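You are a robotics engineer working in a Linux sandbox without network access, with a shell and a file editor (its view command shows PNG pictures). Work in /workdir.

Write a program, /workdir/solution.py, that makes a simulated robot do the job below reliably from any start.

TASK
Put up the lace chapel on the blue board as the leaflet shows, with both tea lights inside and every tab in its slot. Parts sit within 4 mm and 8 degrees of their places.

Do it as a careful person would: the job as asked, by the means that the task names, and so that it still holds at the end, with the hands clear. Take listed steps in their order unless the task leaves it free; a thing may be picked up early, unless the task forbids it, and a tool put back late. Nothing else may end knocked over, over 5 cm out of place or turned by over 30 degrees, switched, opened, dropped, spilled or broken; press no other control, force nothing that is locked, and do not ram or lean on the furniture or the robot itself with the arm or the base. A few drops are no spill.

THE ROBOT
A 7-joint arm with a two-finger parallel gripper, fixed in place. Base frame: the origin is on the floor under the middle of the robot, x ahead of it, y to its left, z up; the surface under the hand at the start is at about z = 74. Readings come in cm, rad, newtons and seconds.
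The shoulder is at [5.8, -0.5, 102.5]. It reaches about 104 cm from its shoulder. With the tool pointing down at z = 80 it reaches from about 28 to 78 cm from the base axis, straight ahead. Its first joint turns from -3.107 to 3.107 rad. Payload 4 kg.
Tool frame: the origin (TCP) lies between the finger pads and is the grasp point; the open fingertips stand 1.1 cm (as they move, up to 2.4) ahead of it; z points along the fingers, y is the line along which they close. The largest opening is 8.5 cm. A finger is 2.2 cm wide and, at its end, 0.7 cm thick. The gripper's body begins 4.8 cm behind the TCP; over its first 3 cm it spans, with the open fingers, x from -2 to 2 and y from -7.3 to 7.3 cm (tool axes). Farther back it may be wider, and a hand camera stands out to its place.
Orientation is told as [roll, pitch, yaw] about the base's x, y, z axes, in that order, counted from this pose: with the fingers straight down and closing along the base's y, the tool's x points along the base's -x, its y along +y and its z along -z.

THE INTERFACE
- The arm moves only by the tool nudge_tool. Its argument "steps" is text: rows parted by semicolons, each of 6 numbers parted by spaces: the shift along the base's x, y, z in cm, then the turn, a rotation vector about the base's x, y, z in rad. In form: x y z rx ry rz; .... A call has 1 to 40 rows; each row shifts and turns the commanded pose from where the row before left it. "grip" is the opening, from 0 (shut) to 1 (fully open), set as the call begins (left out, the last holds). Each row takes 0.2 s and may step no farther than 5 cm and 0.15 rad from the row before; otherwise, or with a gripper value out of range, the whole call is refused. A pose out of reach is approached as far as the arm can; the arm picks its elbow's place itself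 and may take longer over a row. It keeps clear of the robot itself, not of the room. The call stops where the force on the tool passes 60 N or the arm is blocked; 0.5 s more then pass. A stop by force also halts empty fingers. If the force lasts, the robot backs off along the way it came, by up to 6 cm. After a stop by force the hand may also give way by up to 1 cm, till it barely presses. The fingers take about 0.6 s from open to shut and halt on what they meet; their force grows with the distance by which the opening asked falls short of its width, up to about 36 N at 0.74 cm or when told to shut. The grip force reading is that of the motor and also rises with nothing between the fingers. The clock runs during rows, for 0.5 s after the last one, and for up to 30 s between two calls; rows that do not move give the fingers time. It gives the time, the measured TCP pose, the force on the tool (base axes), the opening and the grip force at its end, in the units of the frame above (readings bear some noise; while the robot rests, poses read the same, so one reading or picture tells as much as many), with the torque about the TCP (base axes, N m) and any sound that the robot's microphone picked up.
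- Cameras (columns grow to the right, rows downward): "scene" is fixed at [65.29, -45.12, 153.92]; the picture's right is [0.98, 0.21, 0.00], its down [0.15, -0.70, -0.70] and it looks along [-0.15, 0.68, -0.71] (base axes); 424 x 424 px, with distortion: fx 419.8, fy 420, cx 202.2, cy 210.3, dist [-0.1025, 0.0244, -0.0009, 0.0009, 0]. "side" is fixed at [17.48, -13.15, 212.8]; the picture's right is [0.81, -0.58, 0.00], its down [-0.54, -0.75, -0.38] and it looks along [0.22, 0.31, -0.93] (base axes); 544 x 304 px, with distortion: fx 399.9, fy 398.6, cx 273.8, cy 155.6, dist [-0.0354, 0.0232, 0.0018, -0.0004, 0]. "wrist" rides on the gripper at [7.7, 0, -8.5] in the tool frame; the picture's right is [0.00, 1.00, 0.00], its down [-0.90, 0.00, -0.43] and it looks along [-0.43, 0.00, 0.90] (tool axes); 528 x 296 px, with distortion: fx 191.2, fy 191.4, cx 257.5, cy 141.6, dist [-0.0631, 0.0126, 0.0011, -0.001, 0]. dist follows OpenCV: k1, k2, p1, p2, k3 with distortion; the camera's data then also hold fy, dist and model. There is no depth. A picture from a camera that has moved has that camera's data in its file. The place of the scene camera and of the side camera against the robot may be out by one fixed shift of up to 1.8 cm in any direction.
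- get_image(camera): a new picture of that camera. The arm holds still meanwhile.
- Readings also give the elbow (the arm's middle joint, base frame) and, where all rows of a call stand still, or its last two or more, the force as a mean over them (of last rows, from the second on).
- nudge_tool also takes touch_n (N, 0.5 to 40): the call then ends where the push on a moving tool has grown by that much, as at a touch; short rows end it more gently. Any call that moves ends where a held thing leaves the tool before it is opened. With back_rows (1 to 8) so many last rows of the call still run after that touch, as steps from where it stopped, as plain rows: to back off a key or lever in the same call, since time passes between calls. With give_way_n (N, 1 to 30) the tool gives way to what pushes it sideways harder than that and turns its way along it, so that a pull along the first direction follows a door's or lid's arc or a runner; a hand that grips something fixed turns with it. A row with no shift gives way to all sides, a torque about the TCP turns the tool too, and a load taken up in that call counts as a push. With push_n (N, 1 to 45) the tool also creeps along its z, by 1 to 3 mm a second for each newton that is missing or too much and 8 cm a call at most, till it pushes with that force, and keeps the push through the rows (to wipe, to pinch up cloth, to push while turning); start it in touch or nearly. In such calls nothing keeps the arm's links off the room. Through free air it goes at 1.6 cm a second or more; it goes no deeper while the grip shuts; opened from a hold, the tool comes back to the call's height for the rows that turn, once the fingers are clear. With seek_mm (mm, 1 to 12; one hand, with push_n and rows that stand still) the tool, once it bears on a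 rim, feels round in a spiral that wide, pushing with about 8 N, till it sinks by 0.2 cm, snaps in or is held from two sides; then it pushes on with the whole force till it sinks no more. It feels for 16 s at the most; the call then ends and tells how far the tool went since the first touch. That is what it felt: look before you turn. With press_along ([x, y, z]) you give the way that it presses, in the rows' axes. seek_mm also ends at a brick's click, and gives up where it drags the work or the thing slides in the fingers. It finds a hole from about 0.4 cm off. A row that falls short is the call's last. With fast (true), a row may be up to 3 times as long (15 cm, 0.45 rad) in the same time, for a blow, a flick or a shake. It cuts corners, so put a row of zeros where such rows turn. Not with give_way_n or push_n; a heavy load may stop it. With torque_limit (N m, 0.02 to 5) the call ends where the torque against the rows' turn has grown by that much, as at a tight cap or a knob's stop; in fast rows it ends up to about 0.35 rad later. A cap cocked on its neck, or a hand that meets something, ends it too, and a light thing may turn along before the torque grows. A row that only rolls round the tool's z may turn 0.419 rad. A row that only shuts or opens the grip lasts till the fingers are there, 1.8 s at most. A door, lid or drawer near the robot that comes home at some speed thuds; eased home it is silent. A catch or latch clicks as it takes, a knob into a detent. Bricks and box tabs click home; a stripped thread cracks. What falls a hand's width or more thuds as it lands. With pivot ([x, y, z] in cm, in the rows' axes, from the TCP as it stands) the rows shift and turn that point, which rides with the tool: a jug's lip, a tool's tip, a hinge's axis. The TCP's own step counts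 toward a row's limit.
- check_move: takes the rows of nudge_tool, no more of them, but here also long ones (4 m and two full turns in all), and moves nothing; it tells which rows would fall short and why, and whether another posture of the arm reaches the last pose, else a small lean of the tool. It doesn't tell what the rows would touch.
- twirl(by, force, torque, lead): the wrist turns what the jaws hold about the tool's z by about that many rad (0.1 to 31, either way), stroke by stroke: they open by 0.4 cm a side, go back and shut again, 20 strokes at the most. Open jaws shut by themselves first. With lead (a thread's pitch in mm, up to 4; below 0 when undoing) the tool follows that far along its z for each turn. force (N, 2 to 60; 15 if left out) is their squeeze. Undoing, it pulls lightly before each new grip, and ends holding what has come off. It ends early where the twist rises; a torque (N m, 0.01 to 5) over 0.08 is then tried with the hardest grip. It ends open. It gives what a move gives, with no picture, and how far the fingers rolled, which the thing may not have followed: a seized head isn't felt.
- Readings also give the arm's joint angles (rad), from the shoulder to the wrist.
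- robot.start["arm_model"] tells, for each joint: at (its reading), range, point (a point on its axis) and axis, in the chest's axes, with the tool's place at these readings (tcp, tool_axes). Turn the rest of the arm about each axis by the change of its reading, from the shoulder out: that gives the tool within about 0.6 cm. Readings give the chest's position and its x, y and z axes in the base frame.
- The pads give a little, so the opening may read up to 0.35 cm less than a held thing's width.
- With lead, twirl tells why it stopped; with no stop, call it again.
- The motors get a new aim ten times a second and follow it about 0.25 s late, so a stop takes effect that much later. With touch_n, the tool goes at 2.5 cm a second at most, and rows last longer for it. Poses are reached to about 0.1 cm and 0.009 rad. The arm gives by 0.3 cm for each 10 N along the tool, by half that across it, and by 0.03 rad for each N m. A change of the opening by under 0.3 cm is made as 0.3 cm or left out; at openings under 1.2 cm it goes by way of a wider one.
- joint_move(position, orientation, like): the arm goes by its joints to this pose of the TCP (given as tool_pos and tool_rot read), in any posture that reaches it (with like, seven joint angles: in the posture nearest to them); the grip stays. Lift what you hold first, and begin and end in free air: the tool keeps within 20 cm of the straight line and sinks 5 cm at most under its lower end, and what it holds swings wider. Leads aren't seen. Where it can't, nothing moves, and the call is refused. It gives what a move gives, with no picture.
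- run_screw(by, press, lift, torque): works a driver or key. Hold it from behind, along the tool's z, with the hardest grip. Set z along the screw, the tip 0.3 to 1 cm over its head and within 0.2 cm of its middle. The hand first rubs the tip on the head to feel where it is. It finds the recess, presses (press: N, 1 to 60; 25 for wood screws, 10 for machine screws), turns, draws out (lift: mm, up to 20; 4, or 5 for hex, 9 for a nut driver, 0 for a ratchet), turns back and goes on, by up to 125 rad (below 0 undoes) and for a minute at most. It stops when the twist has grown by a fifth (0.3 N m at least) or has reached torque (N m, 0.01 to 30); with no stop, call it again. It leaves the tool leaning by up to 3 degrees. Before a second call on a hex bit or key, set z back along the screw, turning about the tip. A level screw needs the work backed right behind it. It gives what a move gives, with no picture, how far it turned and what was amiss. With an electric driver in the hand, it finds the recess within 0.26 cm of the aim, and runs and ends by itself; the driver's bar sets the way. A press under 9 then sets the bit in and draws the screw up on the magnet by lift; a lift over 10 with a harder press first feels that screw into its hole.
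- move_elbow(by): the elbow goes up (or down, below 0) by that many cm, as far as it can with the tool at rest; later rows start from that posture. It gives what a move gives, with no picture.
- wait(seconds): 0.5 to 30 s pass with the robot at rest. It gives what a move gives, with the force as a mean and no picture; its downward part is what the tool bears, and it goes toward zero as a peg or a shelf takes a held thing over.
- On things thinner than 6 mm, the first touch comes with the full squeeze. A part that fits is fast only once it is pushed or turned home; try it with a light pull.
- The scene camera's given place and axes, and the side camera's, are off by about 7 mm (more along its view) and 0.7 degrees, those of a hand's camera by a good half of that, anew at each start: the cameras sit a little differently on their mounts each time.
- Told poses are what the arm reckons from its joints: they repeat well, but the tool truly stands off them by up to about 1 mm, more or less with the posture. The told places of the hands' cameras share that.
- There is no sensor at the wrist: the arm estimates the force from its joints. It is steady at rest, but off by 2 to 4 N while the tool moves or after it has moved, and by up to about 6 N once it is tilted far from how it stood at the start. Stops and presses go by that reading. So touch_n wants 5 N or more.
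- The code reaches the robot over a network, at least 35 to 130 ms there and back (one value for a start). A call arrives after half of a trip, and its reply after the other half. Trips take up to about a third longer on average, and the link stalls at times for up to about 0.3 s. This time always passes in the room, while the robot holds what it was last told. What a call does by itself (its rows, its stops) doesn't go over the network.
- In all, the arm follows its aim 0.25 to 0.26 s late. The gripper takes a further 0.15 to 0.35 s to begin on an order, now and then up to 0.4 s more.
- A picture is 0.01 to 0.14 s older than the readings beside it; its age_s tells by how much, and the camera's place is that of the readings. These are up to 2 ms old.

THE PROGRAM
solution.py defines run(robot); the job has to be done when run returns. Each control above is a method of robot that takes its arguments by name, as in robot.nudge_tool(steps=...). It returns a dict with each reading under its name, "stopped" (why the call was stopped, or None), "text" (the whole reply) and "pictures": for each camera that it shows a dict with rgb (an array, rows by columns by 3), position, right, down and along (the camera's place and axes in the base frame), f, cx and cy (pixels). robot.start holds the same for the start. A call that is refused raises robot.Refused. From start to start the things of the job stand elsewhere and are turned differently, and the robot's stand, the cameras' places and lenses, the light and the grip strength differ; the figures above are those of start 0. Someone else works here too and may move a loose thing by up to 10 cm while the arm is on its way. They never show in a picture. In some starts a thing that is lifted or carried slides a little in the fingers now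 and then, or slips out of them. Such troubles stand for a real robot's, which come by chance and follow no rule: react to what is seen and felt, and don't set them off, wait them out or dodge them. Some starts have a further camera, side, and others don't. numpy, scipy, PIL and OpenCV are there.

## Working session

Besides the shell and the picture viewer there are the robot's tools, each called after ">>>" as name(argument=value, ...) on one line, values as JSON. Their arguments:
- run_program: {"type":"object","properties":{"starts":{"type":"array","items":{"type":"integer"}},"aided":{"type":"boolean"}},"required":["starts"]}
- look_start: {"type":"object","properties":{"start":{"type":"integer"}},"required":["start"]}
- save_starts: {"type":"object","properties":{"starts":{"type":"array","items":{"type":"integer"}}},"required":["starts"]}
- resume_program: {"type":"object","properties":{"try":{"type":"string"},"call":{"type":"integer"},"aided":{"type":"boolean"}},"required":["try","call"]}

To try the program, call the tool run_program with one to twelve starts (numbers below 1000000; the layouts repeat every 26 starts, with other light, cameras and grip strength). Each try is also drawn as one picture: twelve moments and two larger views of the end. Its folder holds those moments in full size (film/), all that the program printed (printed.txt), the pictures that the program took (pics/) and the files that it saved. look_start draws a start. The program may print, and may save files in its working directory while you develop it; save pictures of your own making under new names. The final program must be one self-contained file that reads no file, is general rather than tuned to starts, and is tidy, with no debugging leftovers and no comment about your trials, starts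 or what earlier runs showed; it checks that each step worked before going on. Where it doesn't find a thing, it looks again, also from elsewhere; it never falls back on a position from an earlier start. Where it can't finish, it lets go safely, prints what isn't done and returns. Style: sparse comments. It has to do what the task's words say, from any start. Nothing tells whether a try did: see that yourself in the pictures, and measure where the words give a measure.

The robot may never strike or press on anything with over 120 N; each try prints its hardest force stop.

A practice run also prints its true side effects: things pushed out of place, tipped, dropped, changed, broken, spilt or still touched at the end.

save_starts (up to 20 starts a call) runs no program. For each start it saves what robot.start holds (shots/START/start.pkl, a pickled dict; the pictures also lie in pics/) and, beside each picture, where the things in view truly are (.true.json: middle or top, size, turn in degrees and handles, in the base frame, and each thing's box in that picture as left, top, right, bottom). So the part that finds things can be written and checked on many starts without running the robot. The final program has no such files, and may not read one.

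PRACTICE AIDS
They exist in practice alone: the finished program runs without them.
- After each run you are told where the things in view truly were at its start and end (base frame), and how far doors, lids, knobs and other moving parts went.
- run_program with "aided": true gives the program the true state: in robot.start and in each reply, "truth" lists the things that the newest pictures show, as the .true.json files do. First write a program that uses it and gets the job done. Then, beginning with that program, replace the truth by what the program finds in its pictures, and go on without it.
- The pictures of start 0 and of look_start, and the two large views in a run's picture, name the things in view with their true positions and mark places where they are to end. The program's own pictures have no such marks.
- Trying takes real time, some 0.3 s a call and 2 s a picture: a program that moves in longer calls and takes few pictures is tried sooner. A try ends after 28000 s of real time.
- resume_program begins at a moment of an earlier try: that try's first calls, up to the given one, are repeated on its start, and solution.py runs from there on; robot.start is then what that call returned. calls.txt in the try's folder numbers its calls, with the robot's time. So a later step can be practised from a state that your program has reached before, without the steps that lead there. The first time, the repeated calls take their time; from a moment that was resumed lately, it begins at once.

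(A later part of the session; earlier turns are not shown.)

View /workdir/v/a.png

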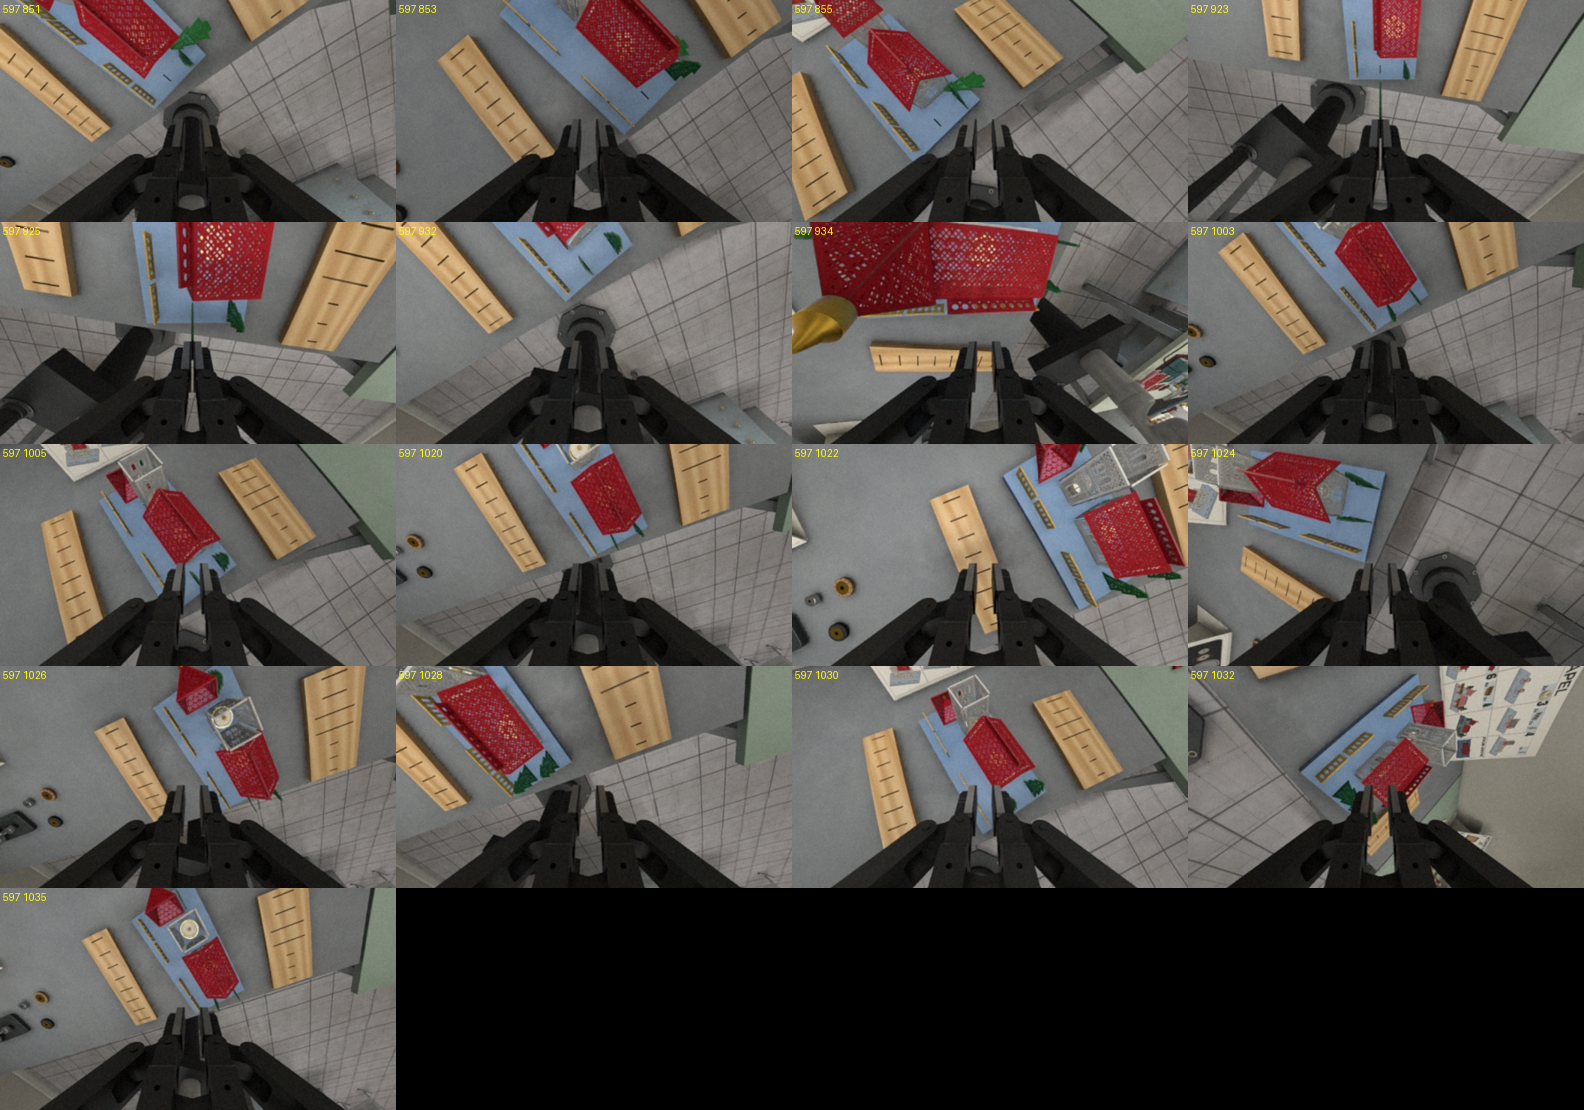

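```bash
cd /workdir && grep -n "def \|^class " src/30_arm.py src/40_job.py | cut -c1-150; grep -n "^ 93[2-5]" runs/055_start597/log.txt | cut -c1-220; sed -n '933,936p' runs/055_start597/calls.txt | cut -c1-200
```

```text
src/30_arm.py:5:class Arm:
src/30_arm.py:6:    def __init__(self, robot):
src/30_arm.py:11:    def take(self, reply):
src/30_arm.py:16:    def look(self):
src/30_arm.py:19:    def unwind(self, T):
src/30_arm.py:26:    def lift_elbow(self):
src/30_arm.py:31:    def follow(self, path, pace=4.5, opening=None, touch=None, free=True):
src/30_arm.py:61:    def grip(self, opening):
src/30_arm.py:64:    def steer(self, goal, point):
src/30_arm.py:69:    def press(self, goal, point, beyond=0.35):
src/40_job.py:16:def jaw(kind):
src/40_job.py:21:def closing(kind, width):
src/40_job.py:27:def symmetries(kind):
src/40_job.py:33:def grasps(kind):
src/40_job.py:59:def crowding(room):
src/40_job.py:63:class Access:
src/40_job.py:66:    def __init__(self, spot, fixed, changing):
src/40_job.py:75:        def room(thing):
src/40_job.py:88:    def costs(self, present):
src/40_job.py:93:def plan(parts, seats, fixed):
src/40_job.py:99:    def best(left, filled):
src/40_job.py:120:def pinches(kind):
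src/40_job.py:135:def scoops(kind):
src/40_job.py:146:def scooping(grip):
src/40_job.py:151:def rescue_grips(kind):
src/40_job.py:178:def effort(poses, width, opening, things):
src/40_job.py:195:def efforts(kind, T, grips, things, taking):
src/40_job.py:205:def loosened(width, opening):
src/40_job.py:209:def overhangs(kind, things):
src/40_job.py:229:def shunning(poses, tried):
src/40_job.py:233:def plan_rescue(part, rests, things, shunned):
src/40_job.py:255:def lies_flat(part):
src/40_job.py:259:def touches(part, way, plates):
src/40_job.py:281:def plan_slide(part, things, area, shunned):
src/40_job.py:291:    def move(step, spin):
src/40_job.py:321:def offsets(grip):
src/40_job.py:329:def overview(azimuth, tilt, radius=42):
src/40_job.py:334:def viewpoints(point, obstacles, count, distance=26):
src/40_job.py:352:def low_way(poses, hold, things, area):
src/40_job.py:368:    def lowest(i, j):
src/40_job.py:386:class Job:
src/40_job.py:387:    def __init__(self, robot):
src/40_job.py:393:    def occupant(self, seat):
src/40_job.py:396:    def empty_slots(self, plate):
src/40_job.py:399:    def room_along(self, path, points):
src/40_job.py:410:    def go_over(self, goal, above=0, opening=None):
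src/40_job.py:434:    def descend(self, down, height):
src/40_job.py:439:    def survey(self):
src/40_job.py:460:    def mark_area(self):
src/40_job.py:467:    def look_round(self, stations):
src/40_job.py:476:    def look_at(self, point, count, distance=26):
src/40_job.py:484:    def identify(self, views, known=()):
src/40_job.py:501:    def inspect(self, rack, views):
src/40_job.py:511:    def vacant(self, point, but=None):
src/40_job.py:519:    def calibrate(self):
src/40_job.py:541:    def screens(self, thing):
src/40_job.py:550:    def sight(self, thing, views, focus=None, support=0):
src/40_job.py:572:    def locate(self, thing):
src/40_job.py:588:    def reach(self, thing, local, above, opening=None):
src/40_job.py:603:    def pick(self, part, grip):
src/40_job.py:618:    def came_along(self, rack, spot):
src/40_job.py:626:    def seize(self, part, grip, way):
src/40_job.py:654:    def lower(self, goal, point, free, beyond):
src/40_job.py:661:    def insert(self, seat, twist):
src/40_job.py:665:        def tool(along=0.0, across=0.0, height=0.0):
src/40_job.py:697:    def set_down(self, place, twist):
src/40_job.py:709:    def let_go(self, pose):
src/40_job.py:724:    def put(self, place, twist):
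src/40_job.py:739:    def gauge(self, part, views):
src/40_job.py:747:    def settle(self, part):
src/40_job.py:762:    def search_for(self, part):
src/40_job.py:786:    def bare_spot(self):
src/40_job.py:793:    def rests(self, kind, things):
src/40_job.py:804:    def slide(self, part, stroke):
src/40_job.py:816:    def rescue(self, part, shunned, limit):
src/40_job.py:842:    def give_up_load(self, dropped):
src/40_job.py:853:    def transfer(self, parts, limit):
src/40_job.py:869:    def complete(self, kinds):
src/40_job.py:892:    def review(self):
src/40_job.py:905:    def build(self):
src/40_job.py:913:    def finish(self):
src/40_job.py:926:def run(robot):
779: 932 1247.8 go over z 93.3 room 3.6 strain -3.2
780: 934 1250.8 go over z 92.0 room 3.6 strain -3.2
933 1250.8 s nudge_tool
934 1250.9 s get_image
935 1253.5 s nudge_tool
936 1253.6 s get_image
```

```bash
cd /workdir && sed -n 329,351p src/40_job.py; sed -n 399,433p src/40_job.py; sed -n 467,483p src/40_job.py; sed -n 697,940p src/40_job.py
```

```text
def overview(azimuth, tilt, radius=42):
    return (shift(SHOULDER) @ turn(np.radians(azimuth) * Z) @ shift([radius, 0, 26]) @ turn(-np.radians(tilt) * Y)
            @ turn(PI * Z) @ DOWN @ shift(-CAMERA))


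def viewpoints(point, obstacles, count, distance=26):
    """Tool poses that show a point from directions as unlike each other as the arm and the room allow."""
    azimuth = np.arctan2(point[1], point[0] - SHOULDER[0])
    ways = np.concatenate([circle(np.sin(a), np.cos(a), 12) for a in np.radians([3, 25, 40, 52])])
    hands = np.array([turn(azimuth * Z) @ turn(-tilt * Y) @ turn((PI + spin) * Z) @ DOWN @ shift(-CAMERA)
                      for spin in (0, 0.8, -0.8, 1.6, -1.6) for tilt in (0, 0.35, 0.7, -0.3)])
    poses = (np.array([shift(point + distance * way) for way in ways])[:, None] @ hands).reshape(-1, 4, 4)
    x, y, z = (inv(poses @ LENS) @ np.r_[point, 1])[:, :3].T
    poses = poses[(abs(x) < 0.9 * z) & (abs(y + 0.3 * z) < 0.22 * z) & (strain(poses) < -0.5)]
    poses = poses[clearance(poses, 5.2, obstacles) > 3]
    if not len(poses):
        return []
    eyes, chosen = (poses @ LENS)[:, :3, 3], [0]
    while len(chosen) < count:
        chosen.append(norm(eyes[:, None] - eyes[chosen], axis=-1).min(1).round(1).argmax())
    return [poses[i] for i in [0] + sorted(set(chosen) - {0}, key=lambda i: joints(poses[i])[0][5])]


    def room_along(self, path, points):
        room = min(clearance(path, 5.2, points).min(), headroom(np.array(path), 5.2, []).min())
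        if self.held:
            body = cloud(self.held.kind)
            low, high = body.min(0) - 2.5 * Z, body.max(0)
            for T in path:
                local = carry(inv(T @ self.hold), points)
                room = min(room, norm(local - np.clip(local, low, high), axis=1).min(),
                           carry(T @ self.hold, body)[:, 2].min() - TABLE)
        return room

    def go_over(self, goal, above=0, opening=None):
        """Rises, and crosses to a pose over the goal; gives the way down from there."""
        points, start, routes = clouds(self.things), self.arm.aim, []
        if self.held and self.held.kind == 'tea light':
            path = low_way([start, *swing(start, goal, self.arm.angles[4:]), goal], self.hold, self.things, self.area)
            trace('low way', path and np.round([(T @ self.hold)[2, 3] - TABLE for T in path[::2]], 1))
            if path:
                down = column(goal, max(path[-1][2, 3], goal[2, 3] + min(above, 4)))[::-1]
                self.arm.follow(path + down[:1])
                return down
        for top in np.arange(max(goal[2, 3] + above, TABLE + 18), max(goal[2, 3] + above + 1, TABLE + 50), 2):
            up, down = column(start, top), column(goal, top)[::-1]
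            across = [up[-1]] + swing(up[-1], down[0], self.arm.angles[4:]) + [down[0]]
            routes.append((self.room_along(across, points), up[1:-1] + across, down))
            if routes[-1][0] > 2.5:
                break
        _, path, down = max(routes, key=itemgetter(0))
        trace('go over z %.1f room %.1f strain %.1f' % (down[0][2, 3], max(r[0] for r in routes), strain(np.array(path + down)).max()))
        self.arm.follow(path)
        self.arm.lift_elbow()
        if opening is not None and abs(opening - self.arm.opening) > 0.2:
            self.arm.grip(opening)
        return down

    def look_round(self, stations):
        views = []
        self.arm.follow(column(self.arm.aim, TABLE + 38), opening=0)
        for station in stations:
            with suppress(self.arm.robot.Refused):
                self.arm.unwind(overview(*station))
                views.append(self.arm.look())
        return views

    def look_at(self, point, count, distance=26):
        views = []
        for station in viewpoints(point, clouds(self.things), count, distance):
            with suppress(Trouble):
                self.go_over(station)
                views.append(self.arm.look())
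        return views

    def set_down(self, place, twist):
        arm, plate = self.arm, place.base
        if plate:
            self.descend(self.reach(plate, place.local @ twist @ inv(self.hold), 6), 3)
            self.sight(plate, [arm.look()], place.local[:3, 3])
        else:
            self.descend(self.go_over(place.pose @ twist @ inv(self.hold), 6), 3)
        goal = place.pose @ twist @ inv(self.hold)
        arm.follow([raised(goal, 3)])
        self.lower(goal, self.hold[:3, 3], *((1.3, 0.2) if self.held.kind in PANELS else (0.7, 1.5)))
        trace('SET', place.kind, 'left %.2f' % (arm.pose[2, 3] - goal[2, 3]))

    def let_go(self, pose):
        """Opens the fingers and draws them clear; the part is taken to be at this pose."""
        arm, part, grip = self.arm, self.held, self.grip
        part.base, part.local, self.held, arm.least_opening = None, pose, None, 0
        self.things.append(part)
        with suppress(Trouble):
            arm.follow([raised(arm.aim, max(0, arm.pose[2, 3] - arm.aim[2, 3]))], free=False)
        with suppress(Trouble):
            arm.grip(loosened(grip.width, grip.opening))
            if part.kind == 'roof' and 0.2 < pose[2, 2] < 0.6:
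                # The loose fingers tip a roof that stands on one eave over its balance.
                arm.follow([shift(-2.5 * pose[:3, 2]) @ arm.aim], pace=0.5, free=False)
            clear = arm.aim @ shift(-grip.run * Z)
            arm.follow(column(clear, clear[2, 3] + 6 - grip.run), pace=1.5)

    def put(self, place, twist):
        """Takes the held part to a place; it counts as seated there once that has been felt or seen."""
        part = self.held
        sure = (self.insert if place.kind in PANELS else self.set_down)(place, twist)
        self.let_go(place.pose @ twist)
        if self.grip.run:
            return
        if part.kind not in PANELS:
            views = [self.arm.look()]
            if part.kind != 'tea light':
                views += self.look_at(carry(part.pose, middle(part.kind)), 5)
            self.sight(self.board, views, place.local[:3, 3])
            sure = self.gauge(part, views)
        part.astray = not (sure and self.settle(part))

    def gauge(self, part, views):
        """Measures a loose part's pose, for roof and spire also the tilt; tells whether the part was seen."""
        part.base, part.local = None, part.pose
        seen = self.sight(part, views)
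        if seen and part.kind != 'tea light':
            part.local = refine(views, part.kind, part.pose, prior=0.1, free=ANY).pose
        return seen

    def settle(self, part):
        """Notes the seat that a part is in, if any; tells whether it stands as the usual grasps expect it."""
        kind, T = part.kind, part.pose
        tolerance = (0.22, 0.05) if kind in PANELS else (0.3, 0.065 if kind == 'spire' else 0.09)
        for seat in free_seats(self.things, [kind]):
            twist, error = seat_error(seat, T)
            if norm(error[:3]) < 2: trace('CHECK', kind, error[:3].round(2), np.degrees(error[3:]).round(1))
            if (norm(error.reshape(2, 3), axis=1) < tolerance).all():
                part.base, part.local = seat, twist if kind in PANELS else inv(seat.pose) @ T
                return True
        if kind in PANELS or T[2, 2] < 0.95 or abs(T[2, 3] - TABLE) > 0.3:
            return False
        part.local = flat(*T[:2, 3], np.arctan2(T[1, 0], T[0, 0]), TABLE)
        return True

    def search_for(self, part):
        """Finds a part anew, however it may lie; a faint sighting counts once other views bear it out."""
        kind, views, sightings = part.kind, [], []
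        part.base, part.local = None, part.pose
        others = [thing for thing in self.things if thing is not part]
        start = centre = carry(part.pose, middle(kind))
        for distance, stations in zip((26, 31, 23, 28, 34), OVERVIEWS * 3):
            views = views[-8:] + self.look_at(centre, 8, distance) or self.look_round(stations)
            for thing in others:
                if not thing.base and thing.kind in (*PLATES, 'roof', 'spire') and away(thing.pose, shift(centre)) < 25:
                    self.sight(thing, views, support=5)
            keep(self, part, views, centre, [part.pose] + sightings)
            score, T = find_fallen(views, self.first_views, kind, others, centre, 18, [part.pose] + sightings)
            trace('FOUND %.2f' % score, repr((kind, T.round(3).tolist())))
            if score > 1.1 or score > 0.7 and any(apart(kind, T, other) < 1 for other in sightings):
                part.local = grounded(kind, T, others)
                if norm((carry(T, middle(kind)) - centre)[:2]) < 8:
                    return
            elif score <= 0.7:
                T, views = find_fallen(self.look_round(stations), self.first_views, kind, others, start, 50)[1], []
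            sightings += [T] * bool(views)
            centre = carry(T, middle(kind))
        raise Lost(f'the {kind} is not to be found')

    def bare_spot(self):
        """The roomiest place on the table that is in easy reach."""
        grid = np.array([(x, y, TABLE) for x in range(0, 90, 2) for y in range(-80, 80, 2)])
        room = np.minimum(KDTree(clouds(self.things)[:, :2]).query(grid[:, :2])[0], -outside(self.area, grid[:, :2]))
        ease = room.clip(None, 9) - 0.15 * abs(norm((grid - SHOULDER)[:, :2], axis=1) - 50)
        return shift(grid[ease.argmax()])

    def rests(self, kind, things):
        """Where a part can be left, each place with the cost of ending there."""
        rests = [(seat, 0 if seat.base is self.board else 4) for seat in free_seats(self.things, [kind])]
        if kind in PANELS:
            return rests + [(place, np.inf) for place in overhangs(kind, things)]
        spot = self.bare_spot()
        for tilt, value in TABLE_RESTS[kind]:
            T = raised(turn(tilt * X), -carry(turn(tilt * X), cloud(kind))[:, 2].min())
            rests += [(Thing('table', spot @ turn(yaw * Z) @ T), value) for yaw in np.arange(8) * PI / 4]
        return rests

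    def slide(self, part, stroke):
        arm = self.arm
        self.descend(self.go_over(stroke[0], 5, 0), 3)
        if lies_flat(part):
            height = self.lower(stroke[0], tip_length(0) * Z, 0.8, 0.5)
            if height < 1:
                arm.follow([raised(T, height - 0.15) for T in stroke], pace=0.5, touch=12, free=False)
        elif not arm.follow(stroke[:1], touch=6) or away(stroke[0], arm.pose) < 0.3:
            arm.follow(stroke[1:], touch=6)
        trace('slid', gap(stroke[-1], arm.pose).round(2), arm.force)
        arm.follow(column(arm.aim, arm.aim[2, 3] + 5), pace=1.5)

    def rescue(self, part, shunned, limit):
        """Takes a stray part one move nearer to a seat, unless that costs more than the limit."""
        self.search_for(part)
        part.astray = not self.settle(part)
        if not part.astray:
            return True
        save(self)
        others = [thing for thing in self.things if thing is not part]
        grip, place, twist = plan_rescue(part, self.rests(part.kind, others), others, shunned)
        cost, *stroke = plan_slide(part, others, self.area, shunned) if grip.cost > 50 else [np.inf]
        if min(grip.cost, cost + 25) > limit:
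            return False
        if cost + 25 < grip.cost:
            trace('PUSH', cost, lies_flat(part), gap(stroke[0], stroke[-1]).round(2), stroke[0][:3, 2].round(2))
            shunned.append(stroke[-1])
            self.slide(part, stroke)
            return True
        shunned.append(part.pose @ grip.pose)
        goal = part.pose @ grip.pose @ grip.onset
        way = [goal @ shift(-grip.run * Z), goal]
        self.descend(self.go_over(way[0], 3, grip.opening), 0)
        self.seize(part, grip, way)
        snap(self.arm, 'lifted')
        self.put(place, twist)
        return True

    def give_up_load(self, dropped):
        """Empties the hand after a mishap: a part that is still held goes back to where it was taken."""
        arm, part = self.arm, self.held
        if not dropped:
            with suppress(Trouble):
                goal = part.pose @ inv(self.hold)
                self.descend(self.go_over(goal, 6), 4)
                self.lower(goal, self.hold[:3, 3], TAB + 0.45, 0.35)
        T = arm.pose @ self.hold
        self.let_go(raised(T, min(0, TABLE + DECK - carry(T, hull(part.kind))[:, 2].min())))

    def transfer(self, parts, limit):
        """Takes one of the parts from where it stands ready to the board, unless that costs more than the limit
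        or would hem in a stray part."""
        litter = clouds([thing for thing in self.things if thing.astray])
        seats = [seat for seat in free_seats(self.things, {part.kind for part in parts})
                 if seat.base is self.board and (norm((litter - seat.pose[:3, 3])[:, :2], axis=1) > 7).all()]
        if not seats:
            return False
        part, grip, seat, twist = plan(parts, seats, [thing for thing in self.things if thing not in parts])
        trace('==', part.kind, xyt(part.pose), 'to', xyt(seat.local), 'grasp', grip.pose[:3, 3].round(1), 'lean %.0f cost %.1f' % (np.degrees(np.arccos(min(1, -grip.pose[2, 2]))), grip.cost))
        if grip.cost > limit:
            return False
        self.pick(part, grip)
        self.put(seat, twist)
        return True

    def complete(self, kinds):
        """Does one step of the leaflet: stray parts first, easy moves before cramped ones."""
        shunned, mishaps = [], 0
        for _ in range(50):
            strays = [thing for thing in self.things if thing.astray]
            ready = [thing for thing in self.things
                     if thing.kind in kinds and thing.root is not self.board and not thing.astray]
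            if not strays and not ready:
                return
            save(self)
            try:
                if not any(any(self.rescue(part, shunned, limit) for part in strays)
                           or ready and self.transfer(ready, limit - 25 if strays else np.inf) for limit in (60, 150)):
                    break
            except Trouble as trouble:
                trace('TROUBLE', trouble, xyt(self.arm.pose), self.arm.pose[2, 3])
                if self.held:
                    self.give_up_load(isinstance(trouble, Dropped))
                mishaps += 3 if isinstance(trouble, Lost) else 1
                if mishaps >= 12:
                    raise
        raise Trouble(f'the hand cannot get the {(strays + ready)[0].kind} to its place')

    def review(self):
        """Looks whether the parts that a knock could shift are still in their places; tells whether all are."""
        views = self.look_at(carry(self.board.pose, 7 * Z), 7, 30)
        self.sight(self.board, views)
        for kind in ('fence', 'fir'):
            mark_evidence(views, kind, [thing for thing in self.things if thing.kind != kind])
        for part in self.things:
            if part.kind in ('roof', 'spire'):
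                part.astray = not (self.gauge(part, views) and self.settle(part))
            elif part.kind in ('fence', 'fir'):
                part.astray = absent(views, part)
        return not any(thing.astray for thing in self.things)

    def build(self):
        for kinds in STEPS:
            self.complete(kinds)
        repairs = 0
        while not self.review() and repairs < 3:
            self.complete(HEIGHT)
            repairs += 1

    def finish(self):
        """Empties the hand, takes it clear and tells what is not done."""
        with suppress(Trouble, self.arm.robot.Refused):
            if self.held:
                self.give_up_load(False)
            self.arm.follow(column(self.arm.aim, TABLE + 34))
        snap(self.arm, 'end')
        done = [thing.kind for thing in self.things if thing.root is self.board and not thing.astray]
        left = Counter(kind for kind, *_ in SEATS['board']) - Counter(done)
        missing = ', '.join(f'{count} x {kind}' for kind, count in left.items())
        print(f'Not in place: {missing}' if missing else 'The chapel is up.')


def run(robot):
    job = Job(robot)
    try:
        job.survey()
        job.build()
    except (Trouble, robot.Refused) as trouble:
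        print('Stopped:', trouble)
    job.finish()
```

```bash
cd /workdir && python3 fin.py && cmp solution.py keep/final_055.py && wc solution.py && grep -n "trace\|snap(\|open(\|pickle\|truth" solution.py | head
```

```text
unused score in search
unused score in search
1896 lines
 1895 12791 97948 solution.py
```

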